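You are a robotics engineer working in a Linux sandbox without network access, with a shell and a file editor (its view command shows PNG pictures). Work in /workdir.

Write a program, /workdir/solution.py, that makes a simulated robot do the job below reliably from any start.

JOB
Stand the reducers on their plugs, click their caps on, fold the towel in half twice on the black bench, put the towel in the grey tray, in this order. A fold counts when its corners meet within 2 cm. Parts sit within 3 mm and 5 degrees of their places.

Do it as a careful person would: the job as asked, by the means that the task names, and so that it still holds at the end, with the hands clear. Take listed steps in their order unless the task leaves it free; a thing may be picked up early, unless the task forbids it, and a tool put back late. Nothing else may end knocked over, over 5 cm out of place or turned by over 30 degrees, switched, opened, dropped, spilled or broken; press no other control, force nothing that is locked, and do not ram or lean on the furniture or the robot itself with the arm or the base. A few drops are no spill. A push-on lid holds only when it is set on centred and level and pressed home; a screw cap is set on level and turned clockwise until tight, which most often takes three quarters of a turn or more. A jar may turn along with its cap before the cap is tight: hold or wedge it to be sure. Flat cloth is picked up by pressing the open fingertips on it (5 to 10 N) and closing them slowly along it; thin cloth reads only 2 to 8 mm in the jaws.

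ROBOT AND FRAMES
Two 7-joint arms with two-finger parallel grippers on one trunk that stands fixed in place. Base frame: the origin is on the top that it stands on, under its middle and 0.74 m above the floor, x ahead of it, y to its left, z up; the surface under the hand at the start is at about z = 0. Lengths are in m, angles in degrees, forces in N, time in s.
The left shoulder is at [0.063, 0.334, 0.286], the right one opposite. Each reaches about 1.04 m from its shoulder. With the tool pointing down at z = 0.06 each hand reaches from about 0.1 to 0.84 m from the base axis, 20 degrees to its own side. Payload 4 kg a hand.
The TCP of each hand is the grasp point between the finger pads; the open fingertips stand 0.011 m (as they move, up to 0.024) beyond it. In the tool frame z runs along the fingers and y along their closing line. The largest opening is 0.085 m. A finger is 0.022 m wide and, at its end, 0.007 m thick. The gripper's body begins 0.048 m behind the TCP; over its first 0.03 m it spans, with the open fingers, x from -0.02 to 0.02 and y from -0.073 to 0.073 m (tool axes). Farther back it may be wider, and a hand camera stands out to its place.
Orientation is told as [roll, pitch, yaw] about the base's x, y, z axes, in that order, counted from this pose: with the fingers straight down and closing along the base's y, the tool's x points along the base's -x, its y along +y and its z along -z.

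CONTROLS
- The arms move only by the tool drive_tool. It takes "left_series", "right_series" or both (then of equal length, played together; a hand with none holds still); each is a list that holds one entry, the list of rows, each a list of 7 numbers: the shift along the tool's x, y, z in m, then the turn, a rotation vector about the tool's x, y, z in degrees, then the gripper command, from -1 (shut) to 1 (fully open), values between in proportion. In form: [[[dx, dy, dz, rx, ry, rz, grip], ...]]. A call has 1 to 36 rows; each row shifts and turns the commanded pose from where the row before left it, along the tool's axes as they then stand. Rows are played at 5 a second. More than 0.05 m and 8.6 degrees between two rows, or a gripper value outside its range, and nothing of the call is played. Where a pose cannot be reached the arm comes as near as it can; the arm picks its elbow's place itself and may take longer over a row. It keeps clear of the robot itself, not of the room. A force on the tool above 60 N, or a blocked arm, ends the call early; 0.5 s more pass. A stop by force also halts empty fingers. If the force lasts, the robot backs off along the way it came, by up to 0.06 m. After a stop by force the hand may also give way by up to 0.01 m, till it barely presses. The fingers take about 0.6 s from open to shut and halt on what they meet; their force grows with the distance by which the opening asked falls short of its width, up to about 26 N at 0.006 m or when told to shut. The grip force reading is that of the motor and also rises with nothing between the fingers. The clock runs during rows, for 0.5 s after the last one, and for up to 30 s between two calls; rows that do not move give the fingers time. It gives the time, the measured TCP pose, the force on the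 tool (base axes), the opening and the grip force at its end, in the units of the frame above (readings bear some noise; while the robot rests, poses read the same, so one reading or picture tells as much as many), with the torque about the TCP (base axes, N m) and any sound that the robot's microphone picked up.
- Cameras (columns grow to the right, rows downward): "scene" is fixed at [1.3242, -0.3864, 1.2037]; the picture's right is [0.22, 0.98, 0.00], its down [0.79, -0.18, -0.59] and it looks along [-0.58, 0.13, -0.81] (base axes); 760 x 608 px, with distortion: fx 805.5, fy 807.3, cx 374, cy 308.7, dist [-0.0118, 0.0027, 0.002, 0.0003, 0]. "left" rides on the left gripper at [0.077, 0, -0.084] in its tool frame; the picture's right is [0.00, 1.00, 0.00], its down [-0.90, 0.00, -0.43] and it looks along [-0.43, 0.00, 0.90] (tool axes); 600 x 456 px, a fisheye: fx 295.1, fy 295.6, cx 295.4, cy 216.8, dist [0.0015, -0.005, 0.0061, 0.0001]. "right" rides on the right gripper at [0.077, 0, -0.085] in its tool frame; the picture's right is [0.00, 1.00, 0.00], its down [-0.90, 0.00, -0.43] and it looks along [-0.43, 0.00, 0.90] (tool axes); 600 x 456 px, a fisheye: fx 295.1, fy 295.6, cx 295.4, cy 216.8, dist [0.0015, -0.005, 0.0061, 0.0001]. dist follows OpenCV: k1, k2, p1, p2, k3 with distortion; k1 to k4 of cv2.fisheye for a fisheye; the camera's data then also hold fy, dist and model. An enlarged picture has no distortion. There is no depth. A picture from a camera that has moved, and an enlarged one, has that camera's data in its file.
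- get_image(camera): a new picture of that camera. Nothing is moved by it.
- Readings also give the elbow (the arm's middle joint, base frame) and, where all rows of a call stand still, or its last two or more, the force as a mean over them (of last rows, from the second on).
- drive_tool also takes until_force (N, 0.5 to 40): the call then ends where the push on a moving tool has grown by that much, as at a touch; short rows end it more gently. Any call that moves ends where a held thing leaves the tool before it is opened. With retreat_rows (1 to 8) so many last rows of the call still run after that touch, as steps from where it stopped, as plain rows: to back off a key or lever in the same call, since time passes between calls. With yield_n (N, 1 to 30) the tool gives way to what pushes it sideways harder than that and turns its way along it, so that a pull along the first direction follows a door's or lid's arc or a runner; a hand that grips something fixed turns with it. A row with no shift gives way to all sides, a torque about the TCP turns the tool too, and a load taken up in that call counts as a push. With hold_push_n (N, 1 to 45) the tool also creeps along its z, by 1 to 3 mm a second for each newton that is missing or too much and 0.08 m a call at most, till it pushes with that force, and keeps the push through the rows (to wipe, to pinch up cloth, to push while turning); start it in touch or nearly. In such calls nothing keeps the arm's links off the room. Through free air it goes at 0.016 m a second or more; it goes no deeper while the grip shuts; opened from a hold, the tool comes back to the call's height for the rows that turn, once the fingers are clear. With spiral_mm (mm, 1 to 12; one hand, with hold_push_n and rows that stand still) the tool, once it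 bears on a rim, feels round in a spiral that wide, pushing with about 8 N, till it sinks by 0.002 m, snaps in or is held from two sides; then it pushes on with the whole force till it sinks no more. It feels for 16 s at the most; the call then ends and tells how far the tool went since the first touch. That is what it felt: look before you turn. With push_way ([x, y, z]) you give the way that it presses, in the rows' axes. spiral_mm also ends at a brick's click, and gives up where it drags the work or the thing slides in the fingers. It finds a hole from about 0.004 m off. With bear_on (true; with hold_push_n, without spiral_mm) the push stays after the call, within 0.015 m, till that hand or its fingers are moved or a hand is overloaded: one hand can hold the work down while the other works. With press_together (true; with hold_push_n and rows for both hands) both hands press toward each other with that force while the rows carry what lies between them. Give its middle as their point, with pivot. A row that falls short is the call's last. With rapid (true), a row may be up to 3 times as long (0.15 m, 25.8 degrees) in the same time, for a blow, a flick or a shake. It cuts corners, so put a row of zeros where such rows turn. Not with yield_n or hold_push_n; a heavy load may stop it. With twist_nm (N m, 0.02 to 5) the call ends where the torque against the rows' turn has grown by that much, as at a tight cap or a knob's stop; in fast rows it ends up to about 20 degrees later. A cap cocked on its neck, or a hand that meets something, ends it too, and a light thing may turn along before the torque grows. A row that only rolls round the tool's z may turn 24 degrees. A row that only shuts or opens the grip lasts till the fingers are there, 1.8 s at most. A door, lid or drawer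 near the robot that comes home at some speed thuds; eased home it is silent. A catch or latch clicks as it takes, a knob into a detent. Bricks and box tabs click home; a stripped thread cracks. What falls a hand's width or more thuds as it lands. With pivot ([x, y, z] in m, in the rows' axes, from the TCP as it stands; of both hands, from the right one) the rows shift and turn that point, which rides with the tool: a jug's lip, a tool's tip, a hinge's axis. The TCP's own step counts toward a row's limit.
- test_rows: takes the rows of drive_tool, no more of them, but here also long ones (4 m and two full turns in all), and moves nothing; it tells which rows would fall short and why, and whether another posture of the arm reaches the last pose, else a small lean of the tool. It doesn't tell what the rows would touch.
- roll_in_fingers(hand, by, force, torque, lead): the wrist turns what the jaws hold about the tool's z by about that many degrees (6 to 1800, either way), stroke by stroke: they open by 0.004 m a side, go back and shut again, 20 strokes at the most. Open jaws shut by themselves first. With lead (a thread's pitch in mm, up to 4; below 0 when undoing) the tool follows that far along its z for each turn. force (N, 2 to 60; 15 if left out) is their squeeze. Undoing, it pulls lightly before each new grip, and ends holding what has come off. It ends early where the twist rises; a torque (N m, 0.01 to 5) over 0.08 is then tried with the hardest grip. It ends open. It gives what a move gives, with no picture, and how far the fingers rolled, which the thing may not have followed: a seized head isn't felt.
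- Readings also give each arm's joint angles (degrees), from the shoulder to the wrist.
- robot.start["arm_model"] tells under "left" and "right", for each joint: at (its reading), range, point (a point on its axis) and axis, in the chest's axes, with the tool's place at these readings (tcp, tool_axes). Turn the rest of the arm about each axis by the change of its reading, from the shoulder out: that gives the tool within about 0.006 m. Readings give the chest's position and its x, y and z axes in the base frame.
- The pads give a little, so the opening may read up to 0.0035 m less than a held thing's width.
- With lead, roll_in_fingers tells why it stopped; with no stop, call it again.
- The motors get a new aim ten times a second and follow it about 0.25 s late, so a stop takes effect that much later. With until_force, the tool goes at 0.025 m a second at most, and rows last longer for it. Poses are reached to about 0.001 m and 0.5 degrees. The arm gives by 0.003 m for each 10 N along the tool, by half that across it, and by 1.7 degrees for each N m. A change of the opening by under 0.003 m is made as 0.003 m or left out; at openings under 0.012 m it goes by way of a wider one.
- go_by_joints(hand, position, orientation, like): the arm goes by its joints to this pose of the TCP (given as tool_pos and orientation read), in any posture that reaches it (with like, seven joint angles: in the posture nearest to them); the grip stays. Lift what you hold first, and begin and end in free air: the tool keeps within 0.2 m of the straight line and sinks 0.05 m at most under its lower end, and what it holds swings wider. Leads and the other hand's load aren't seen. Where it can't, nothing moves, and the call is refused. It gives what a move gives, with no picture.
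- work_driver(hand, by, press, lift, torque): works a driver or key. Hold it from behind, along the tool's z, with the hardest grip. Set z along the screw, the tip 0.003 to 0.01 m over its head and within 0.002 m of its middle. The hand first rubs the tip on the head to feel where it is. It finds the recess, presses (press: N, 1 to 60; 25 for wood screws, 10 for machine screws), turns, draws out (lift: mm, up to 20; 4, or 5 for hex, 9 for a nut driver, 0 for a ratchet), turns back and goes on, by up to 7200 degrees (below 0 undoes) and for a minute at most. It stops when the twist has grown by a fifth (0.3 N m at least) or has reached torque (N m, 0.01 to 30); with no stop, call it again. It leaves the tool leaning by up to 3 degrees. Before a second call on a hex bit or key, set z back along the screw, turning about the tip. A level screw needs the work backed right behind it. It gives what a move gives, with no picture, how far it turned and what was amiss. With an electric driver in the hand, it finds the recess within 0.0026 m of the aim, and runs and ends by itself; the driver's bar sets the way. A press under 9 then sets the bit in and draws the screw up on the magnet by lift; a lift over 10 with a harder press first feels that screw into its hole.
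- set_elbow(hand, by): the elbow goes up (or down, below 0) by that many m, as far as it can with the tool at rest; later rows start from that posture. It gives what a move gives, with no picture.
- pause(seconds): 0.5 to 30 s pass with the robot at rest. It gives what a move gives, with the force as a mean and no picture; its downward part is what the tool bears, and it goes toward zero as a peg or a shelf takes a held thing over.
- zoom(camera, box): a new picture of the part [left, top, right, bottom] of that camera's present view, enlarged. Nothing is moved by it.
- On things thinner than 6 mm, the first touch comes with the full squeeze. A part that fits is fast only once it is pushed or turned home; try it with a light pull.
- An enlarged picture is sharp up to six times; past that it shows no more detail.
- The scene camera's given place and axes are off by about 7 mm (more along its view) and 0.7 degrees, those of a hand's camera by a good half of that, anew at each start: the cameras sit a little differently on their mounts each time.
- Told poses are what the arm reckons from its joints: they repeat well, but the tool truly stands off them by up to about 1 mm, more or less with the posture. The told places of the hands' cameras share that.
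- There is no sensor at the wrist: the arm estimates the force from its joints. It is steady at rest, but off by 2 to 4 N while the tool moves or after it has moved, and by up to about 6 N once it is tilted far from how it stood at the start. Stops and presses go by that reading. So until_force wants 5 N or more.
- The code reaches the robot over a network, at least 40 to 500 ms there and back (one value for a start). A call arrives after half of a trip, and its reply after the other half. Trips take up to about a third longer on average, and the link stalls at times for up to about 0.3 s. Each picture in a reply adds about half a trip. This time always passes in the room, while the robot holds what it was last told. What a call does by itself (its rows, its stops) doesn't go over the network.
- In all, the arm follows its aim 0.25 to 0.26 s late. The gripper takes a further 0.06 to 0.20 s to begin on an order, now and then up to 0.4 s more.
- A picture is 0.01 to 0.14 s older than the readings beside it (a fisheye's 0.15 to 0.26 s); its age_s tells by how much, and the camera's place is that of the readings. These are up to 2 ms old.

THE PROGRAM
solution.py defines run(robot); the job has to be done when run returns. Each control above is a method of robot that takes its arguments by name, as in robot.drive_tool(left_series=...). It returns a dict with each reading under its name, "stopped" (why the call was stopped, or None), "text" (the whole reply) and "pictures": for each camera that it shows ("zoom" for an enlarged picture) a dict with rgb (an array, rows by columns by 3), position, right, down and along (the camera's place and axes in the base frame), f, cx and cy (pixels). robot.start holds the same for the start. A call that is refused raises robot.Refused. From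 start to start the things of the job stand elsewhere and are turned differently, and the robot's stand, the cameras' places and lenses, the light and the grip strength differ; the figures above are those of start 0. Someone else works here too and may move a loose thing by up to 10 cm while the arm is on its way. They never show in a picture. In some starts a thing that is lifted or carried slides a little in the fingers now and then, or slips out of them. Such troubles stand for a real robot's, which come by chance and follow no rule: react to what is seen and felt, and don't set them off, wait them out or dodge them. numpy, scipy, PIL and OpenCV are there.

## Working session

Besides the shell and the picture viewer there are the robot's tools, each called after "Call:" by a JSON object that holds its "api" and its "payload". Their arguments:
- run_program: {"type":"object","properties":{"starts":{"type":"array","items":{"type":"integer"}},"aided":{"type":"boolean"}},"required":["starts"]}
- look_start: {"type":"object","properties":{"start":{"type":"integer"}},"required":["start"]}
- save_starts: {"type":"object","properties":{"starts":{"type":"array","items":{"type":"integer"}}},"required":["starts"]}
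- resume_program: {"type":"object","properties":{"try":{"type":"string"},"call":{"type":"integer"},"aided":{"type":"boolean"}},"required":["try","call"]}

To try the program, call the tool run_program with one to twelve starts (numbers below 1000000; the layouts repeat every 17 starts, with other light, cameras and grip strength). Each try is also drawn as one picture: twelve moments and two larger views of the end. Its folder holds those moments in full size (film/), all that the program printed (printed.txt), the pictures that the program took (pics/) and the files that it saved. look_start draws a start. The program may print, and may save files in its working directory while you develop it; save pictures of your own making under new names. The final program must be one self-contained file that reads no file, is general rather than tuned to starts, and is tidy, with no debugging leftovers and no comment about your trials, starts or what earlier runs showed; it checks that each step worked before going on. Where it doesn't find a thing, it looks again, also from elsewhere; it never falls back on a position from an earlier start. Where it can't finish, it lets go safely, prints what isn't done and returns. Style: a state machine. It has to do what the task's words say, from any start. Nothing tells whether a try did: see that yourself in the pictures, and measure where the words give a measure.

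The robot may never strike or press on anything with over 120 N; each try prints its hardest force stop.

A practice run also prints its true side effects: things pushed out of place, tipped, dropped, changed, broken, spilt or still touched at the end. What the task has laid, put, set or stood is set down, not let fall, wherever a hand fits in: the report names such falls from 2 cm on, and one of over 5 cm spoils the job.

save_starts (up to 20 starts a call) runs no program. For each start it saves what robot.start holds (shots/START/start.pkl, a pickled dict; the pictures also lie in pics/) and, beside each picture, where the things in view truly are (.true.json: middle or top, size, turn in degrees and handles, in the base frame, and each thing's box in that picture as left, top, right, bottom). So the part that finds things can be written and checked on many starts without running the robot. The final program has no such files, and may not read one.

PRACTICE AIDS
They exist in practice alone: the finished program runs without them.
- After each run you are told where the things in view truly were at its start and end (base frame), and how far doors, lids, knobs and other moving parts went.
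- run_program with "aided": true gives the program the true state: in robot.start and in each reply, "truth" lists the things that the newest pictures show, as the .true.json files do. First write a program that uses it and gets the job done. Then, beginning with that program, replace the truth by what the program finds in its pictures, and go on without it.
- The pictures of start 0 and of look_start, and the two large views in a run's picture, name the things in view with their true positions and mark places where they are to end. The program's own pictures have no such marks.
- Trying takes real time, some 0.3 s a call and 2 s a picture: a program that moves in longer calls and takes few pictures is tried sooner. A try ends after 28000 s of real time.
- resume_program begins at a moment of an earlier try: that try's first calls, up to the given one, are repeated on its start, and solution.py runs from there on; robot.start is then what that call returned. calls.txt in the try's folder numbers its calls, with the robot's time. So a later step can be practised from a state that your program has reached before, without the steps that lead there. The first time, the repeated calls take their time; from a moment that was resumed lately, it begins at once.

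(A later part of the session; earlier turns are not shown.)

```bash
cd /workdir; cat dev/src/00_head.py dev/src/80_job.py; grep -n "dbg" dev/src/[1-8]*.py dev/src/00*.py
```

```text
"""Fits reducers and dust caps on their plate, then folds the towel twice and lays it in the tray.

Lengths are in metres, angles in degrees and places in the robot's base frame. A pose of a hand is
[x, y, z, yaw, lean, side]: the TCP, its turn about the vertical, and its tilt about the closing
line (lean) and across it (side).
"""
import itertools
from dataclasses import dataclass
from functools import partial

import cv2
import numpy as np
from scipy import ndimage
from scipy.optimize import least_squares
from scipy.spatial.transform import Rotation

HANDS = ("left", "right")
UP = np.array([0.0, 0.0, 1.0])
TOOL_DOWN = np.diag([-1.0, 1.0, -1.0])
OPEN = 0.085
CAMERA_PLACE = np.array([0.077, 0.0, -0.085])


class Trouble(Exception):
    """A step has not worked; the state machine decides how to go on."""


# ---------------------------------------------------------------- geometry

def fellow(hand):
    return HANDS[1 - HANDS.index(hand)]


def norm(v):
    return np.linalg.norm(v, axis=-1)


def unit(v):
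    v = np.asarray(v, float)
    return v / np.maximum(norm(v), 1e-9)[..., None]


def heading(degrees):
    angle = np.radians(degrees)
    return np.stack([np.cos(angle), np.sin(angle)], -1)


def bearing(v):
    v = np.asarray(v, float)
    return np.degrees(np.arctan2(v[..., 1], v[..., 0]))


def across(v):
    """The plane vector turned by a quarter turn to the left."""
    v = np.asarray(v, float)
    return np.stack([-v[..., 1], v[..., 0]], -1)


def wrap(degrees):
    return (degrees + 180.0) % 360.0 - 180.0


def at_height(xy, z):
    xy = np.asarray(xy, float)[..., :2]
    return np.concatenate([xy, np.broadcast_to(z, xy.shape[:-1])[..., None]], -1)


def grid(*axes):
    return np.stack(np.meshgrid(*axes, indexing="ij"), -1)


def ring(count):
    return heading(np.arange(count) * 360.0 / count)


def tool_axes(pose):
    """The tool's axes, as columns, of one pose or an array of them."""
    pose = np.asarray(pose, float)
    flat = pose.reshape(-1, 6)
    turn = Rotation.from_rotvec(flat[:, 3:4] * UP, degrees=True).as_matrix()
    tilt = Rotation.from_rotvec(flat[:, [5, 4, 3]] * [1, 1, 0], degrees=True).as_matrix()
    return (turn @ TOOL_DOWN @ tilt).reshape(pose.shape[:-1] + (3, 3))


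def tool_angles(axes):
    """Yaw, lean and side of a tool with these axes."""
    whole = Rotation.from_matrix(TOOL_DOWN @ axes)
    quat = whole.as_quat()
    twist = 2 * np.arctan2(quat[2], quat[3])
    side, lean, _ = (Rotation.from_rotvec(-twist * UP) * whole).as_rotvec(degrees=True)
    return np.array([wrap(-np.degrees(twist)), lean, side])


def shifted(pose, by):
    pose = np.array(pose, float)
    pose[..., :np.shape(by)[-1]] += by
    return pose


def advanced(pose, by):
    """The pose moved along its own fingers."""
    pose = np.array(pose, float)
    pose[..., :3] += by * tool_axes(pose)[..., 2]
    return pose


def raised(pose, z):
    pose = np.array(pose, float)
    pose[..., 2] = z
    return pose


def tip_reach(width):
    """How far the fingertips stand beyond the TCP at this opening."""
    return np.interp(width, [0, 0.018, 0.035, 0.046, 0.055, 0.07, 0.085],
                     [0.0239, 0.0242, 0.0232, 0.0217, 0.02, 0.0162, 0.0106])




# ---------------------------------------------------------------- the state machine

MOST_TROUBLES = {"survey": 5, "fitting": 14, "towel": 20}
MOST_LAYS = 30
MOST_TIME = 2400.0
FOLD_TIME = 250.0
TOLERANCES = (0.007, 0.009, 0.0078)
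MISHAPS = (Trouble, ValueError, IndexError, TypeError, cv2.error)


class Job:
    """Each state is a method that returns the name of the next one."""

    def __init__(self, robot):
        self.robot = robot
        self.body = Body(robot)
        self.room = Room(self.body)
        self.fitter = Fitter(self.body, self.room)
        self.folder = None
        self.first_views = {camera: self.body.view(camera, robot.start["pictures"][camera]) for camera in ("scene", "left")}
        self.stage = "survey"
        self.troubles = dict.fromkeys(MOST_TROUBLES, 0)
        self.seat = self.kind = self.fit_pose = self.holder = None
        self.lays = self.edge_lays = 0
        self.smoothed = False

    def run(self, state="locate"):
        while state != "done":
            dbg('== %s %.0f (%.0f)' % (state, self.body.reading['time'], dbg_clock()))
            if state in ("choose", "study", "lay_by_diagonal") and self.time_left() < (-FOLD_TIME if self.folder and self.folder.folds else 0.0):
                state = "give_up"
            try:
                state = getattr(self, state)()
            except (*MISHAPS, self.robot.Refused) as trouble:
                dbg_trouble(self, state, trouble)
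                state = self.after_trouble(state, trouble)

    def time_left(self):
        return MOST_TIME - self.body.reading["time"]

    def after_trouble(self, state, trouble):
        """The state in which to go on when this one has not worked."""
        print(f"{state}: {trouble}")
        self.troubles[self.stage] += 1
        if self.troubles[self.stage] > MOST_TROUBLES[self.stage]:
            return "done" if state == "give_up" else "give_up"
        if self.stage == "fitting":
            return "choose" if state in ("fetch", "inspect") else "regain"
        return "look_again" if self.stage == "survey" else "put_down"

    # ------------------------------------------------------------ finding things

    def locate(self):
        """Find the plate and the leaflet roughly, so that the arms can move."""
        scene = self.first_views["scene"]
        self.room.plate, self.room.leaflet = find_plate(scene), find_leaflet(scene)[0]
        if self.room.plate is None or self.room.leaflet is None:
            raise Trouble("the plate or the leaflet isn't seen")
        return "survey"

    def look_again(self):
        """Take the arms out of the scene camera's view; failing that, look for the plate with a hand."""
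        body, room = self.body, self.room
        for hand in HANDS:
            room.park(hand)
        self.first_views["scene"] = body.view("scene")
        if self.troubles["survey"] % 2:
            return "locate"
        for turn in (-10.0, -45.0, 25.0):
            view = room.look("right", body.shoulder["right"][:2] + 0.5 * heading(turn), 0.36)
            room.plate, room.leaflet = find_plate(view), find_leaflet(view)[0]
            if room.plate is not None and room.leaflet is not None:
                return "survey"
        return "locate"

    def survey(self):
        """Measure the plate, the cameras' mounts and the bench's edge, and note the loose parts and the tray."""
        body, room, fitter, again = self.body, self.room, self.fitter, self.troubles["survey"]
        for hand in HANDS:
            body.elbow_up(hand)
        room.park("left")
        views = fitter.calibrate()
        leaflet, match = find_leaflet(views[0])
        if match > 3:
            room.leaflet = leaflet
        view = room.look("right", on_bench(room.plate, [-0.32 + 0.04 * again, 0.22]), 0.26, 15 * again)
        brink, match = find_brink(view, room.plate)
        dbg('brink', brink, match)
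        if match < 0.5:
            raise Trouble("the bench's edge isn't seen")
        room.brink = brink
        fitter.note(view, view.place, 0.3)
        fitter.note(views[0], room.plate, 0.45)
        patch = on_bench(room.plate, [-0.32, 0.1])
        view = room.look("right", patch, 0.28)
        fitter.note_heap(view)
        fitter.note(view, patch, 0.45)
        for camera, view in self.first_views.items():
            mount = calibrate_on_parts(view, find_parts(view, Plan(*BENCH_PART, 0.0015)), fitter.loose)
            dbg(camera, mount * 1e3 if mount is not None else None)
            if mount is not None:
                body.mounts[camera] = mount
        scene = self.first_views["scene"].mount(body.mounts["scene"])
        fitter.note(scene, room.plate, 0.6)
        room.tray = find_tray(scene)[0]
        dbg(len(fitter.loose), [(p.kind.name, p.place) for p in fitter.loose])
        self.stage = "fitting"
        return "choose"

    # ------------------------------------------------------------ reducers and caps

    def choose(self):
        """All reducers come first; then each cap is set on and clicked."""
        seats = self.fitter.seats
        if self.fitter.fallen:
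            return "stand_up"
        self.seat = next((seat for state in (BARE, COVERED, STOOD) for seat in range(len(SEATS)) if seats[seat] == state), None)
        if self.seat is None:
            return "inspect"
        self.kind = (CAPS if seats[self.seat] else REDUCERS)[SEATS[self.seat][0]]
        return "click" if seats[self.seat] == COVERED else "fetch" if self.fitter.count(self.kind) else "search"

    def search(self):
        self.fitter.search(self.kind)
        return "choose"

    def fetch(self):
        self.fit_pose = self.fitter.pick(self.kind, self.seat)
        return "fit"

    def fit(self):
        self.fitter.fit(self.seat, self.fit_pose)
        return "choose"

    def click(self):
        self.fitter.click(self.seat)
        return "choose"

    def stand_up(self):
        self.fitter.stand_up()
        return "regain"

    def regain(self):
        """Free the hand, and see what has become of the part that it last worked on."""
        fitter, room = self.fitter, self.room
        if fitter.holding():
            fitter.put_aside()
        fitter.held = None
        place = self.body.place("right")[:2]
        view = room.look("right", place, 0.2)
        fitter.note(view, place)
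        fitter.read_seats(room.look("right", room.plate[:2], 0.16))
        for kind in REDUCERS.values():
            if fitter.missing(kind):
                fitter.spot_fallen(view, kind, place)
        return "choose"

    def inspect(self):
        self.fitter.read_seats(self.room.look("right", self.room.plate[:2], 0.16))
        if min(self.fitter.seats) < CLICKED:
            raise Trouble("a part is no longer on its seat")
        self.fitter.heap, self.fitter.loose = [], []
        self.fitter.update_room()
        self.measure_tray()
        dbg('STATE', repr(dict(brink=self.room.brink.tolist(), plate=self.room.plate.tolist(), leaflet=self.room.leaflet.tolist(), tray=self.room.tray.tolist(), mounts={k: v.round(5).tolist() for k, v in self.body.mounts.items()})))
        self.folder = Folder(self.body, self.room)
        self.stage = "towel"
        return "study"

    # ------------------------------------------------------------ the towel

    def measure_tray(self):
        room = self.room
        room.park("left")
        for height, turn in ((0.24, 0.0), (0.3, 45.0), (0.38, -45.0)):
            tray, match = find_tray(room.look("right", room.tray[:2], height, turn))
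            dbg('tray', tray, match)
            if match > 0.4:
                room.tray = tray
                return
            room.tray = find_tray(self.body.view("scene"))[0]
        raise Trouble("the tray isn't seen")

    def study(self):
        """See how the towel lies; that tells what has to be done with it next."""
        folder = self.folder
        folder.survey()
        misfit, blunt = folder.misfit()
        if folder.folds == 2:
            dbg_corner(folder, 'two')
        if folder.folds:
            if folder.folds == 2 and folder.in_tray():
                return "finish" if self.smoothed else "smooth"
            hurried = self.time_left() < FOLD_TIME
            if misfit > TOLERANCES[folder.folds] * (2.0 if hurried else 1.0 if self.smoothed else 1.3):
                return "unfold"
            return "smooth" if not self.smoothed else "fold" if folder.folds == 1 else "stow"
        patience = 0.001 * max(self.edge_lays - 1, 0)
        if misfit < TOLERANCES[0] + patience and self.smoothed and blunt.max() < 0.011 + patience:
            return "fold"
        if misfit < 2 * TOLERANCES[0] + patience and blunt.max() < 0.04 and not self.smoothed:
            return "smooth"
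        self.lays += 1
        if self.lays > MOST_LAYS:
            return "give_up"
        return "lay_by_edge" if self.edge_lays < 2 or folder.outline.area > 0.6 * SHAPES[0].prod() else "take_heap"

    def lay_by_edge(self):
        turn = self.edge_lays % 4
        plan = self.folder.take_edge(flip=turn == 2, shun=(1.0, 1.0, 0.0, 5.0)[turn])
        return self.spread(*plan) if plan else "take_heap"

    def take_heap(self):
        self.holder = self.folder.take_any_tip()
        return "lay_by_diagonal"

    def unfold(self):
        """The corners of a fold don't meet, so the towel has to be spread anew."""
        self.lays += 1
        self.folder.folds = 0
        self.holder = self.folder.take_top_corner()
        return "lay_by_diagonal"

    def lay_by_diagonal(self):
        folder = self.folder
        self.edge_lays, self.smoothed = 0, False
        folder.draw_out(self.holder, 0.09)
        folder.take_far_end(self.holder)
        folder.lay_by_diagonal()
        folder.cloth.release([self.holder])
        self.holder = fellow(self.holder)
        return "lay_by_neighbour"

    def lay_by_neighbour(self):
        folder = self.folder
        folder.look_while_holding(self.holder)
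        if folder.outline.area > 0.8 * SHAPES[0].prod():
            return "put_down"
        plan = folder.take_neighbour(self.holder)
        self.lays += not plan
        return self.spread(*plan) if plan else "lay_by_diagonal" if self.lays <= MOST_LAYS else "put_down"

    def spread(self, drape, sense):
        self.smoothed = False
        self.folder.lay(drape, sense)
        self.folder.cloth.release(HANDS)
        self.edge_lays += 1
        return "study"

    def smooth(self):
        self.folder.smooth()
        self.smoothed = True
        return "study"

    def fold(self):
        self.folder.fold()
        self.smoothed = False
        return "study"

    def stow(self):
        self.measure_tray()
        self.folder.stow()
        self.smoothed = False
        return "study"

    def put_down(self):
        self.folder.put_down()
        return "study"

    # ------------------------------------------------------------ ending

    def finish(self):
        """See that the parts still sit on their seats, and take the hands away."""
        self.room.park("left")
        self.fitter.read_seats(self.room.look("right", self.room.plate[:2], 0.16))
        self.room.park("right")
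        return self.report(stowed=True)

    def give_up(self):
        """Set down what is held, and take the hands away."""
        fitter, folder = self.fitter, self.folder
        steps = [folder.put_down] if folder else [fitter.put_aside] if fitter.holding() else []
        for step in steps + [partial(self.room.park, hand) for hand in HANDS]:
            try:
                step()
            except (*MISHAPS, self.robot.Refused) as trouble:
                print(f"give_up: {trouble}")
        return self.report(stowed=False)

    def report(self, stowed):
        """Tell what isn't done."""
        seats = self.fitter.seats
        left = {"reducers to stand": seats.count(BARE), "caps to click on": len(SEATS) - seats.count(CLICKED),
                "folds to make": 2 - (self.folder.folds if self.folder else 0), "towel to put in the tray": int(not stowed)}
        undone = ", ".join(f"{count} {what}" for what, count in left.items() if count)
        print(f"Not done: {undone}." if undone else "Done: reducers stood, caps clicked on, towel folded twice and in the tray.")
        return "done"


def run(robot):
    Job(robot).run()
dev/src/30_body.py:131:            dbg('  unreachable', text[:400].replace('\n', ' ')) if "every row is in reach" not in text else 0
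dev/src/30_body.py:192:        before = self.reading[hand + '_joint angles']; dbg('  untwist', hand, before, pose)
dev/src/30_body.py:197:            dbg('  untwist refused', str(refusal)[:200])
dev/src/30_body.py:199:        dbg('  untwisted', self.reading[hand + '_joint angles'], self.reading['stopped'])
dev/src/30_body.py:335:            dbg('  short', hand, body.pose(hand) - goal, stopped, dbg_why(body))
dev/src/30_body.py:363:            dbg('  ease', hand, slack[stay], step)
dev/src/30_body.py:409:            dbg('  parked', hand, self.body.reading[hand + '_joint angles'])
dev/src/40_fit.py:86:        dbg('  seated?', kind.name, seat, (place - goal) * 1e3, match)
dev/src/40_fit.py:122:        dbg('calibration', len(views), fit, self.body.mounts[self.hand] * 1e3)
dev/src/40_fit.py:134:        dbg('  gleams', [(g.place, g.score) for g in guesses])
dev/src/40_fit.py:140:                dbg('  lying?', part.place, part.toward, part.score)
dev/src/40_fit.py:217:            dbg('look', kind.name, found, (found - place) * 1e3, match, take, strain)
dev/src/40_fit.py:267:        dbg('  carry', heights * 1e3, gap.min(), slack.min())
dev/src/40_fit.py:279:        dbg('held', (foot - self.foot()) * 1e3, swing, match, body.width(hand) * 1e3)
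dev/src/40_fit.py:294:        dbg('down', (self.foot()[2] - level) * 1e3, body.force(hand))
dev/src/40_fit.py:308:                dbg('spiral', (self.foot()[2] - level) * 1e3, body.reading['stopped'])
dev/src/40_fit.py:336:            dbg('press', force, (z - pose[2] + 0.008) * 1e3, (body.place(hand) - pose[:3] + 0.008 * UP) * 1e3, body.force(hand), body.sounds)
dev/src/40_fit.py:404:        dbg('  stand up', cost, take, stand, place)
dev/src/40_fit.py:410:        dbg('  gripped', body.width(hand) * 1e3, body.pose(hand) - take)
dev/src/50_towel.py:256:        dbg('  pressed', *[x for h in poses for x in (h[0], body.pose(h), body.force(h))])
dev/src/50_towel.py:264:        dbg('  pinched', got, [body.width(h) * 1e3 for h in poses])
dev/src/50_towel.py:287:        dbg('  nipped', body.pose(hand), body.width(hand) * 1e3, body.reading['stopped'])
dev/src/50_towel.py:288:        dbg_cloth(body, 'nip')
dev/src/50_towel.py:308:        dbg('  carried', self.span(), 'miss', (self.span() - spans[-1]) * [1e3, 1e3, 1e3, 1, 1e3], [self.body.width(h) * 1e3 for h in HANDS])
dev/src/50_towel.py:319:            dbg('  stuck', misses.argmin(), len(misses), misses.min(), stopped, dbg_why(body))
dev/src/50_towel.py:335:        dbg('  drawn', self.body.pose(hand), 'miss', (self.body.tips(hand) - track[-1, :3]) * 1e3, self.body.width(hand) * 1e3)
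dev/src/50_towel.py:366:        dbg('  via', between)
dev/src/50_towel.py:368:        dbg_cloth(self.body, 'hang')
dev/src/50_towel.py:371:        dbg_cloth(self.body, 'laid')
dev/src/60_fold.py:46:        dbg_cloth(self.body, 'survey')
dev/src/60_fold.py:47:        dbg_outline(outline)
dev/src/60_fold.py:55:        dbg('  shape', self.folds, 'sides', sides * 1e3, 'skew', (diagonals[0] - diagonals[1]) * 1e3, 'stray', stray * 1e3, 'blunt', blunt * 1e3, corners)
dev/src/60_fold.py:70:            dbg('  unmoved?', hand, beyond * 1e3, seen.covers(pinch.end)[0] * 1e3, len(near))
dev/src/60_fold.py:88:                dbg_cloth(self.body, 'pinch', hand)
dev/src/60_fold.py:109:            dbg('  lay', cost, end, drape.gap, between is not None)
dev/src/60_fold.py:149:        dbg('  tip', hand, tip.place, tip.flaw, cost, pose)
dev/src/60_fold.py:164:        dbg_cloth(body, 'hung')
dev/src/60_fold.py:173:        dbg_cloth(self.body, 'held')
dev/src/60_fold.py:174:        dbg_outline(self.outline)
dev/src/60_fold.py:225:                    dbg('  neighbour', tip.place, norm(ends[0].place - ends[1].place), 'doubt', doubt, 'strain', strain, 'lay', lay, sense)
dev/src/60_fold.py:242:                    dbg('  edge', ends[0].place, ends[1].place, norm(ends[0].place - ends[1].place), 'doubt', doubt, 'strain', strain, 'lay', lay, sense)
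dev/src/60_fold.py:261:            dbg('  stroke', k, hand, strain, pose)
dev/src/60_fold.py:270:        dbg_cloth(body, 'smoothed')
dev/src/60_fold.py:320:        dbg('  fold', [p[0] for p in plans], poses['left'], poses['right'])
dev/src/60_fold.py:368:        dbg('  stow', sorted(p[0] for p in plans)[:3], hand, pose, route[6], route[-1])
dev/src/60_fold.py:372:        dbg_cloth(body, 'lined')
dev/src/60_fold.py:374:        dbg_cloth(body, 'in')
dev/src/80_job.py:31:            dbg('== %s %.0f (%.0f)' % (state, self.body.reading['time'], dbg_clock()))
dev/src/80_job.py:37:                dbg_trouble(self, state, trouble)
dev/src/80_job.py:90:        dbg('brink', brink, match)
dev/src/80_job.py:102:            dbg(camera, mount * 1e3 if mount is not None else None)
dev/src/80_job.py:108:        dbg(len(fitter.loose), [(p.kind.name, p.place) for p in fitter.loose])
dev/src/80_job.py:167:        dbg('STATE', repr(dict(brink=self.room.brink.tolist(), plate=self.room.plate.tolist(), leaflet=self.room.leaflet.tolist(), tray=self.room.tray.tolist(), mounts={k: v.round(5).tolist() for k, v in self.body.mounts.items()})))
dev/src/80_job.py:179:            dbg('tray', tray, match)
dev/src/80_job.py:192:            dbg_corner(folder, 'two')
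```

```bash
cd /workdir; cat dev/src/50_towel.py; sed -n 120,205p dev/src/30_body.py
```

```text
# ---------------------------------------------------------------- working the towel

SIDES = {"left": 1.0, "right": -1.0}
BACK_TO_BACK = {"left": 180.0, "right": 0.0}
CLOSE = 0.2
BITE = 0.033
HELD_WIDTH = 0.0004
FIRM_WIDTH = 0.0013
RIDGE_INSETS = (0.007, 0.02)
NIP_OPENING = 0.034


@dataclass
class Pinch:
    """Where the fingertips gather cloth, the direction in which they close, and their opening before and after.

    The hand drifts by so much along that direction while they close.
    """
    place: np.ndarray
    closing: float
    opening: float = 0.044
    gathered: float = 0.013
    level: float = 0.002
    force: float = 6.0
    drift: float = 0.0
    rise: float = 0.005

    @classmethod
    def at_tip(cls, tip):
        """One finger stays put on the cloth while the other sweeps the tip against it."""
        thick = tip.flaw > 1.5
        return cls(tip.place + (BITE - 0.022) * tip.inward, bearing(tip.inward), gathered=0.012 * thick, level=0.004, drift=0.022 - 0.006 * thick)

    @classmethod
    def on_top(cls, tip):
        """Both fingers stand on the cloth, and so take its top layer alone."""
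        return cls(tip.place + 0.04 * tip.inward, bearing(tip.inward), opening=0.04)

    @property
    def end(self):
        return self.place + self.drift * heading(self.closing)


@dataclass
class Drape:
    """Cloth between two hands: their gap, and its corners once it is laid, ahead of and beside their middle."""
    gap: float
    corners: np.ndarray
    to_fold: bool = False

    @classmethod
    def of(cls, gap, hang, lead, front, back, to_fold=False):
        return cls(gap, np.array([[-hang, -back / 2], [lead, -front / 2], [lead, front / 2], [-hang, back / 2]]), to_fold)

    @property
    def hang(self):
        return -self.corners[0, 0]


def border(corners, count=6):
    """Points along the sides of a polygon, and its middle."""
    return np.concatenate([*np.linspace(corners, np.roll(corners, -1, 0), count, endpoint=False), [corners.mean(0)]])


def fold_pinches(corners, insets=(0.011, 0.011), **how):
    """The pinches at the middles of a rectangle's long sides, by which it is lifted to fold it."""
    corners = long_side_first(corners)
    middles = (corners[[0, 2]] + corners[[1, 3]]) / 2
    line = unit(middles[1] - middles[0])
    return [Pinch(middles[0] + insets[0] * line, bearing(line) + 90, **how), Pinch(middles[1] - insets[1] * line, bearing(line) + 90, **how)]


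class Cloth:
    """Takes, carries and lays cloth with one hand or two."""

    def __init__(self, body, room):
        self.body, self.room = body, room
        self.hands = []
        self.turns = {}
        self.under_way = False
        between = np.arange(*sorted(in_frame(room.brink, thing)[0] for thing in (room.plate, room.tray)), 0.015)
        places = on_bench(room.brink, grid(between, np.arange(0.015, 0.5, 0.015)).reshape(-1, 2))
        self.places = places[room.clearance(places) > 0.01]
        widest = between[room.clearance(on_bench(room.brink, grid(between, [0.26])[:, 0])).argmax()]
        self.home = np.r_[on_bench(room.brink, [widest, 0.13]), wrap(room.brink[2])]

    # ------------------------------------------------------------ planning

    def pinch_poses(self, hand, pinch, other, yaws=None):
        """The easiest pose for the pinch at each yaw, by default with the camera to either side, and its strain."""
        middle = self.body.middle_yaw(hand, pinch.place)
        options = grid(yaws or middle + (pinch.closing - 90 - middle) % 180 + [-180, 0], np.arange(-36.0, 37.0, 4.0))
        heights = pinch.level + 0.011 * np.sin(np.radians(np.abs(options[..., 1])))
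        poses = np.concatenate([at_height(np.broadcast_to(pinch.place, options.shape), heights), options, 0 * options[..., :1]], -1)
        poses = advanced(poses, -tip_reach(pinch.opening))
        strains = self.room.strain(hand, poses, pinch.opening, other=other) + np.abs(options[..., 1]) / 4
        lifted = self.body.holding_poses(hand, np.tile(at_height(pinch.place, 0.16), (len(options), 1)), options[:, 0, 0])
        strains += 1500 * np.maximum(0.005 - self.room.gaps(hand, lifted, 0.0, other=other)[0], 0.0)[:, None]
        strains += 100 * self.room.at_rim(pinch.place + np.linspace(-1, 1, 7)[:, None] * (pinch.opening / 2 + 0.006) * heading(pinch.closing))
        return [(row[strain.argmin()], strain.min()) for row, strain in zip(poses, strains)]

    def pair_options(self, pinches):
        """The ways to make two pinches at once, the easiest first: strain, and for each hand its pinch and pose."""
        room, found = self.room, []
        for shared in (dict(zip(HANDS, pinches)), dict(zip(HANDS, pinches[::-1]))):
            line = shared["left"].place - shared["right"].place
            angle, width = self.pair_angle(line), shared["left"].opening
            choices = [self.pinch_poses(hand, shared[hand], room.park_pose(fellow(hand)), [angle + BACK_TO_BACK[hand]] if norm(line) < CLOSE else None)
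                       for hand in HANDS]
            for (left, left_strain), (right, right_strain) in itertools.product(*choices):
                poses = {"left": left, "right": right}
                gap = room.gaps("left", np.array([left, shifted(left, [0, 0, 0.06]), shifted(left, [0, 0, 0.12])]), width,
                                other=np.array([right, right, shifted(right, [0, 0, 0.12])]))[0].min()
                crowded = max(min(room.gaps("left", left, width, other=room.park_pose("right"))[0], 0.02) - gap, 0.0)
                strain = left_strain + right_strain + 400 * crowded + 100 * (gap < 0) + ((angle - self.home[2]) / 70) ** 4
                for hand in HANDS:
                    strain += ((poses[hand][3] + self.home[2] - angle - self.body.middle_yaw(hand, self.home)) / 150) ** 8
                found.append((strain, shared, poses))
        return sorted(found, key=lambda option: option[0])

    def rough_strain(self, left, right):
        """A quick guess at the strain of pinching at these places."""
        strain, angle = 0.0, self.pair_angle(left - right)
        for hand, places in zip(HANDS, (left, right)):
            wound = (angle + BACK_TO_BACK[hand] - self.body.middle_yaw(hand, places)) * (norm(left - right) < CLOSE)
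            strain += np.abs(self.body.tilt(hand, at_height(places, 0.05))) / 4 + (wound / 145) ** 8 + 100 * (np.abs(wound) > 190)
        return strain + ((angle - self.home[2]) / 70) ** 4

    def pair_angle(self, line):
        """The direction of a line from the right hand to the left, within half a turn of the bench's edge."""
        return self.home[2] + wrap(bearing(line) - self.home[2])

    def turns_of(self, poses):
        """Each hand's yaw against the line between the hands."""
        tips = {hand: advanced(poses[hand], tip_reach(0.0)) for hand in HANDS}
        return {hand: poses[hand][3] - self.pair_angle(tips["left"] - tips["right"]) for hand in HANDS}

    def pair_tips(self, spans, hand):
        """A hand's fingertips for spans, which are [x, y, z, angle, gap] of the line between the two hands."""
        return at_height(spans[..., :2] + SIDES[hand] * spans[..., 4:] / 2 * heading(spans[..., 3]), spans[..., 2])

    def pair_poses(self, spans, turns):
        return {hand: self.body.holding_poses(hand, self.pair_tips(spans, hand), spans[..., 3] + turns[hand]) for hand in HANDS}

    def lay_spans(self, ends, sense, drape, drag):
        """The spans of lays that end at these [x, y, way]; sense is 1 where the left hand is to the right of the way."""
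        hang = drape.hang
        steps = np.array([(hang + drag + 0.02, hang + 0.03), (hang + drag - 0.03, hang - 0.02), (0.02 + drag / 2, 0.03), (0.0, 0.008)])
        spans = np.zeros((len(ends), len(steps), 5))
        spans[..., :2] = on_bench(ends[:, None], steps[:, :1] * [-1, 0])
        spans[..., 2], spans[..., 3], spans[..., 4] = steps[:, 1], ends[:, 2:] - 90 * sense, drape.gap
        return spans

    def edge_spans(self, ends, slant, drape):
        """The spans of lays that draw the hanging cloth in over the bench's front edge, at first with this slant to it."""
        spans = self.lay_spans(ends, 1, drape, 0.0)
        way = (ends[:, 2] + self.home[2] + 90 + slant) / 2
        depth = in_frame(self.room.brink, ends)[:, 1] + 0.04 + drape.gap / 2 * abs(np.sin(np.radians(slant)))
        spans[:, :2, :2] = (ends[:, :2] - heading(way) * (depth / np.sin(np.radians(way - self.home[2])))[:, None])[:, None]
        spans[:, :2, 3] = self.home[2] + slant
        spans[:, 1:3, 2] = 0.012
        return spans

    def lay_costs(self, ends, spans, drape, turns):
        """A quick guess at the strain of these lays, and of the pinches that follow them."""
        body, room = self.body, self.room
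        cost = 3 * norm(ends[:, :2] - self.home[:2])
        for hand in HANDS:
            tips = self.pair_tips(spans, hand)
            wound = np.abs(spans[..., 3] + turns[hand] - body.middle_yaw(hand, tips)).max(1)
            balls, radii, _ = room.balls(hand, body.holding_poses(hand, tips[:, -1], spans[:, -1, 3] + turns[hand]), 0.03)
            crowded = np.maximum(0.03 - (room.to_leaflet(balls) - radii).min(1), 0)
            cramped = sum(np.maximum(0.19 - norm(tips[:, -1, :2] - foot[:2]), 0) for foot in body.shoulder.values())
            cost += (np.abs(body.tilt(hand, tips)).max(1) / 25) ** 3 + (wound / 140) ** 8 + 400 * crowded + 100 * cramped
        if drape.to_fold:
            first, second = (on_bench(ends, pinch.place) for pinch in fold_pinches(drape.corners))
            cost += np.minimum(self.rough_strain(first, second), self.rough_strain(second, first)) / 2
        return cost

    def roomy_ends(self, way, drape):
        """Ends [x, y, way] of lays that leave room round the cloth, and a cost for the lack of it."""
        ends = np.c_[self.places, np.full(len(self.places), way)]
        clear = self.room.clearance(on_bench(ends[:, None], border(drape.corners))).min(1)
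        roomy = np.argsort(norm(ends[:, :2] - self.home[:2]) - 20 * np.minimum(clear, 0.04))[:200]
        return ends[roomy], 60 * np.maximum(0.05 - clear[roomy], 0) + 400 * np.maximum(0.015 - clear[roomy], 0)

    def plan_lay(self, drape, turns, sense, drag=0.04):
        """Lays from above, the easiest first: their strain, their end [x, y, way] and their spans."""
        swept = np.linspace(drape.corners[0], drape.corners[3], 6) - [drag + 0.02, 0]
        lays = []
        for turn in np.arange(-90.0, 91.0, 7.5):
            ends, cost = self.roomy_ends(self.home[2] + turn + 90 * sense, drape)
            behind = self.room.clearance(on_bench(ends[:, None], swept), overhang=0.03).min(1)
            lays.append((cost + 150 * np.maximum(0.01 - behind, 0) + (turn / 80) ** 2, ends, self.lay_spans(ends, sense, drape, drag)))
        return self.easiest(lays, drape, turns)

    def plan_edge_lay(self, drape, turns):
        """Lays over the bench's front edge, the easiest first."""
        lays = []
        for slant, turn in itertools.product((0.0, -8.0, 8.0, -16.0), (0.0, -20.0, 10.0, 20.0, 30.0) if drape.to_fold else (0.0,)):
            ends, cost = self.roomy_ends(self.home[2] + slant + turn + 90, drape)
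            spans = self.edge_spans(ends, slant, drape)
            swept = np.linspace(spans[:, 1], spans[:, -1], 5, axis=1)
            swept[..., 4] = 2 * drape.corners[2, 1]
            beside = np.min([self.room.clearance(self.pair_tips(swept, hand)[..., :2], overhang=1.0).min(1) for hand in HANDS], 0)
            lays.append((cost + 300 * np.maximum(0.025 - beside, 0) + (slant / 10) ** 2 + (turn / 25) ** 2, ends, spans))
        return self.easiest(lays, drape, turns)

    def easiest(self, lays, drape, turns):
        """The best lays of these sets, each given as costs, ends and spans."""
        found, best = [], []
        for cost, ends, spans in lays:
            cost = cost + self.lay_costs(ends, spans, drape, turns)
            found.append((cost.min(), ends[cost.argmin()], spans[cost.argmin()]))
        for cost, end, spans in sorted(found, key=lambda lay: lay[0])[:12]:
            if len(best) > 2 and min(lay[0] for lay in best) < cost:
                break
            cost += self.span_strain(np.r_[spans, [spans[1:3].mean(0), shifted(spans[-1], [0, 0, 0.12])]], turns)
            if drape.to_fold:
                cost += self.pair_options(fold_pinches(on_bench(end, drape.corners), RIDGE_INSETS))[0][0] / 2
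            best.append((cost, end, spans))
        return sorted(best, key=lambda lay: lay[0])

    def span_strain(self, spans, turns):
        """How near the arms come to things, to each other and to their limits at these spans."""
        poses, strain = self.pair_poses(spans, turns), 0.0
        for hand in HANDS:
            gap, slack = (each.min() for each in self.room.gaps(hand, poses[hand], 0.03, other=poses[fellow(hand)]))
            strain += 400 * max(0.015 - gap, 0) + 400 * max(-slack, 0) + 50 * (min(gap, slack) < 0)
        return strain

    # ------------------------------------------------------------ doing

    def held_by(self):
        return [hand for hand in self.hands if self.body.width(hand) > HELD_WIDTH]

    def check_hold(self):
        if self.held_by() != self.hands:
            raise Trouble("the towel has slipped out of the fingers")

    def hover(self, pinches, poses):
        for hand in sorted(poses, reverse=True):
            for _ in range(2):
                self.room.travel(hand, shifted(poses[hand], [0, 0, 0.07]), 0.13, pinches[hand].opening)
                if not self.body.is_twisted(hand):
                    break

    def pinch(self, pinches, poses, least):
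        """Gather cloth under the fingertips, squeeze it and lift it a little; returns the hands that have at least this much."""
        body, force = self.body, min(pinches[hand].force for hand in poses)
        body.move({hand: shifted(pose, [0, 0, 0.018]) for hand, pose in poses.items()}, speed=0.15)
        body.move(poses, speed=0.06)
        body.bear_down(poses, force)
        dbg('  pressed', *[x for h in poses for x in (h[0], body.pose(h), body.force(h))])
        body.move({hand: shifted(body.pose(hand), pinches[hand].end - pinches[hand].place) for hand in poses},
                  openings={hand: pinches[hand].gathered for hand in poses}, least=max(5, int(max(pinches[hand].opening for hand in poses) / 0.009)), hold_push_n=force, rest=0)
        if any(pinches[hand].gathered for hand in poses):
            body.move({hand: shifted(body.pose(hand), [0, 0, pinches[hand].rise]) for hand in poses}, rest=0)
            body.grip({hand: 0.0 for hand in poses}, rest=0)
        body.move({hand: shifted(body.pose(hand), [0, 0, 0.012]) for hand in poses}, speed=0.1, rest=0)
        got = [hand for hand in poses if body.width(hand) > least]
        dbg('  pinched', got, [body.width(h) * 1e3 for h in poses])
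        self.note_grip(got)
        return got

    def note_grip(self, hands):
        self.hands = [hand for hand in HANDS if hand in self.hands + hands]
        if len(self.hands) == 2:
            self.turns = self.turns_of({hand: self.body.pose(hand) for hand in HANDS})

    def nip(self, hand, place, yaw, level):
        """Shut the fingers on a ridge of cloth, just over the bench and leaning clear of the other hand; returns their width."""
        body, leans = self.body, np.arange(-34.0, 35.0, 2.0)
        tips = np.c_[at_height(np.tile(place, (len(leans), 1)), level + 0.011 * np.sin(np.radians(np.abs(leans)))), np.full(len(leans), yaw), leans, 0 * leans]
        gap, slack = self.room.gaps(hand, advanced(tips, -tip_reach(0.0)), NIP_OPENING)
        tips = tips[np.argmin(np.abs(leans) + 4000 * np.maximum(0.002 - np.minimum(gap, slack), 0.0))]
        pose, now = advanced(tips, -tip_reach(NIP_OPENING)), body.pose(hand)
        if body.opening[hand] < 0.02:
            body.grip({hand: NIP_OPENING}, rest=0)
            path = [shifted(now, [0, 0, 0.008]), shifted(pose, [0, 0, 0.008]), pose]
        else:
            path = [shifted(pose, [*(0.4 * (now - pose)[:2]), 0.055]), shifted(pose, [0, 0, 0.04]), pose]
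        body.move({hand: path}, openings={hand: NIP_OPENING}, speed=0.1, rest=0)
        body.move({hand: advanced(tips, -tip_reach(0.0))}, openings={hand: 0.0}, least=5)
        dbg('  nipped', body.pose(hand), body.width(hand) * 1e3, body.reading['stopped'])
        dbg_cloth(body, 'nip')
        return body.width(hand)

    def span(self):
        left, right = (self.body.tips(hand) for hand in HANDS)
        return np.r_[(left + right) / 2, self.pair_angle(left - right), norm((left - right)[:2])]

    def track(self, spans, step):
        """Spans that lead in even steps from the present one through these."""
        track = [self.span()]
        for span in spans:
            change = span - track[-1]
            length = norm(change[:3]) + abs(np.radians(change[3]) * span[4] / 2) + abs(change[4]) / 2
            track += list(np.linspace(track[-1], span, 1 + max(1, int(np.ceil(length / step))))[1:])
        return np.array(track[1:])

    def carry(self, spans, speed, **options):
        """Take the line between the two hands through these spans."""
        track = self.track(spans, 0.2 * speed)
        self.follow(self.pair_poses(track, self.turns), speed, **options)
        dbg('  carried', self.span(), 'miss', (self.span() - spans[-1]) * [1e3, 1e3, 1e3, 1, 1e3], [self.body.width(h) * 1e3 for h in HANDS])

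    def follow(self, paths, speed, **options):
        """Take the hands that hold the cloth along these paths, and go on from where they are if they stop short."""
        body = self.body
        for _ in range(3):
            stopped = body.move(paths, speed=1.5 * speed, **options)
            self.check_hold()
            misses = np.max([norm((path - body.pose(hand)) * [1, 1, 1, 0.001, 0.001, 0.001]) for hand, path in paths.items()], 0)
            if misses[-1] < 0.02:
                return
            dbg('  stuck', misses.argmin(), len(misses), misses.min(), stopped, dbg_why(body))
            paths = {hand: path[min(misses.argmin() + 1, len(path) - 1):] for hand, path in paths.items()}
            for hand in paths:
                if len(self.hands) == 1 and body.is_twisted(hand) and body.place(hand)[2] > 0.12:
                    body.untwist(hand, body.pose(hand))
                body.elbow_up(hand)
        raise Trouble("the arms don't get where the towel is to go")

    def draw(self, hand, tips, yaws, speed=0.12):
        """Take one hand's fingertips through these points, at these yaws."""
        track, self.under_way = [np.r_[self.body.tips(hand), self.body.pose(hand)[3]]], True
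        for goal in np.c_[tips, yaws]:
            length = max(norm(goal[:3] - track[-1][:3]) / (0.2 * speed), abs(goal[3] - track[-1][3]) / 7, 1)
            track += list(np.linspace(track[-1], goal, 1 + int(np.ceil(length)))[1:])
        track = np.array(track[1:])
        self.follow({hand: self.body.holding_poses(hand, track[:, :3], track[:, 3])}, speed)
        dbg('  drawn', self.body.pose(hand), 'miss', (self.body.tips(hand) - track[-1, :3]) * 1e3, self.body.width(hand) * 1e3)

    def hang(self, hand, tips, yaw):
        """Lift the cloth with one hand to this point, by a way that the arm can go."""
        body = self.body
        now, goal = np.r_[body.tips(hand), body.pose(hand)[3]], np.r_[tips, yaw]
        ways = []
        for shift, rise, turn in itertools.product((0.5, 0.2, 0.0, 0.8), (0.62, 0.3, 0.0), (1.0, 0.0)):
            between = now + [shift, shift, rise, turn] * (goal - now)
            track = np.r_[np.linspace(now, between, 7)[1:], np.linspace(between, goal, 7)[1:]]
            poses = body.holding_poses(hand, track[:, :3], track[:, 3])
            slack = np.minimum(*self.room.gaps(hand, poses, 0.03))
            ways.append((400 * np.maximum(0.015 - slack, 0).mean() + abs(shift - 0.5) - rise - turn / 2, between, poses))
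        ways.sort(key=lambda way: way[0])
        between = next((way for way in ways[:8] if body.reaches({hand: way[2]})), ways[0])[1]
        self.draw(hand, [between[:3], tips], [between[3], yaw], speed=0.15)

    def way_to(self, spans):
        """A span by way of which the arms can take the cloth to these, or None."""
        span, ways = self.span(), []
        for shift, turn, rise in itertools.product((0.0, 0.35, 0.7), (0.0, 0.5, 1.0), (0.8, 0.4)):
            between = span + [shift, shift, rise, turn, 1.0] * (spans[0] - span)
            ways.append((self.span_strain(self.track([between, spans[0]], 0.06), self.turns) + 2 * shift + turn + 4 * (0.8 - rise), between))
        for _, between in sorted(ways, key=lambda way: way[0])[:6]:
            if self.body.reaches(self.pair_poses(self.track([between, *spans], 0.075)[:36], self.turns)):
                return between
        return None

    def lay(self, between, spans, speed):
        """Lift the cloth until it hangs, take it to the first of these spans, and lay it along the others."""
        self.under_way = True
        dbg('  via', between)
        self.carry([between, spans[0]], 0.14, rest=4)
        dbg_cloth(self.body, 'hang')
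        self.carry(spans[1:], speed)
        self.under_way = False
        dbg_cloth(self.body, 'laid')

    def release(self, hands, opening=0.03):
        body, self.hands = self.body, [hand for hand in self.hands if hand not in hands]
        body.grip({hand: opening for hand in hands})
        body.move({hand: [shifted(body.pose(hand), [0, 0, rise]) for rise in (0.03, 0.1)] for hand in hands}, speed=0.14, rest=0)
                tracks[hand] += list(tracks[hand][-1] + np.outer(np.arange(1, count + 1) / count, step))
                grips[hand] += list(np.linspace(self.opening[hand], wanted, count + 1)[1:])
                self.opening[hand] = wanted
        rows = {hand: self.rows(track + track[-1:] * rest, grips[hand] + grips[hand][-1:] * rest) for hand, track in tracks.items()}
        return self.play(rows, **options)

    def reaches(self, paths):
        """Whether the arms can go through these poses from where they are."""
        series = {f"{hand}_series": [self.rows([self.pose(hand), *path], [self.opening[hand]] * len(path))] for hand, path in paths.items()}
        try:
            text = self.robot.test_rows(**series)["text"]
            dbg('  unreachable', text[:400].replace('\n', ' ')) if "every row is in reach" not in text else 0
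            return "every row is in reach" in text
        except self.robot.Refused:
            return False

    def play(self, rows, **options):
        for first in range(0, len(next(iter(rows.values()))), 36):
            self.reading = self.robot.drive_tool(**{f"{hand}_series": [part[first:first + 36]] for hand, part in rows.items()}, **options)
            self.sounds += f" {self.reading.get('heard') or ''}"
            if self.reading["stopped"]:
                break
        return self.reading["stopped"]

    def stay(self, hands, rows=1, **options):
        return self.move({hand: self.pose(hand) for hand in hands}, rest=rows - 1, **options)

    def grip(self, openings, rows=1, **options):
        """Bring the fingers to these openings over so many rows, with the hands at rest."""
        return self.move({hand: self.pose(hand) for hand in openings}, openings=openings, least=rows, **options)

    def settle(self, hand, pose):
        """Go to a pose close by, and take out what the arm falls short of it."""
        for _ in range(3):
            miss = pose - self.pose(hand)
            if norm(miss[:2]) < 0.0004 and abs(miss[2]) < 0.001 and norm(miss[3:]) < 0.5:
                break
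            self.move({hand: pose}, speed=0.08)

    def lift(self, hand, by, speed=0.12):
        return self.move({hand: shifted(self.pose(hand), [0, 0, by])}, speed=speed)

    def lower(self, hand, z, force, speed=0.02):
        """Go straight down to this height; True if the hand met something on the way."""
        return bool(self.move({hand: raised(self.pose(hand), z)}, speed=speed, until_force=force))

    def push_down(self, hand, force, rows, **options):
        """Bear down with this force, wherever the fingers point."""
        return self.stay([hand], rows, hold_push_n=force, push_way=[float(v) for v in -self.axes(hand)[2]], **options)

    def bear_down(self, hands, force):
        """Press along the fingers until every hand bears on the bench with about this force."""
        for _ in range(4):
            self.stay(hands, 4, hold_push_n=force)
            if min(self.force(hand)[2] for hand in hands) > 0.7 * force:
                break

    def plain_posture(self, hand, pose):
        """Rough joint angles for this pose, with the whole arm in one upright plane."""
        facing = self.shoulder_sense[hand] * bearing(pose[:2] - self.shoulder[hand][:2])
        return np.array([facing, 25.0, 0.0, 75.0, 0.0, 80.0, self.wrist_sense[hand] * (self.middle_yaw(hand, pose) - pose[3])])

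    def is_twisted(self, hand):
        """Whether the arm has drifted into a posture in which its joints soon come to their ends."""
        return np.abs(self.reading[f"{hand}_joint angles"] - self.plain_posture(hand, self.pose(hand)))[[0, 2, 4]].max() > 85.0

    def is_empty(self, hand):
        return self.width(hand) > 0.02 and self.opening[hand] > self.width(hand) - 0.005

    def untwist(self, hand, pose):
        """Go to this pose by the joints, in a plain posture; False if that can't be done."""
        orientation = Rotation.from_matrix(tool_axes(pose) @ TOOL_DOWN).as_euler("xyz", degrees=True)
        before = self.reading[hand + '_joint angles']; dbg('  untwist', hand, before, pose)
        try:
            self.reading = self.robot.go_by_joints(hand=hand, position=pose[:3].tolist(), orientation=orientation.tolist(),
                                                   like=self.plain_posture(hand, pose).tolist())
        except self.robot.Refused as refusal:
            dbg('  untwist refused', str(refusal)[:200])
            return False
        dbg('  untwisted', self.reading[hand + '_joint angles'], self.reading['stopped'])
        return not self.is_twisted(hand)

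    def elbow_up(self, hand):
        short = self.arm(hand, self.pose(hand))[1][2] - self.reading[f"{hand}_elbow"][2]
        if short > 0.025:
            self.reading = self.robot.set_elbow(hand=hand, by=float(short))
```

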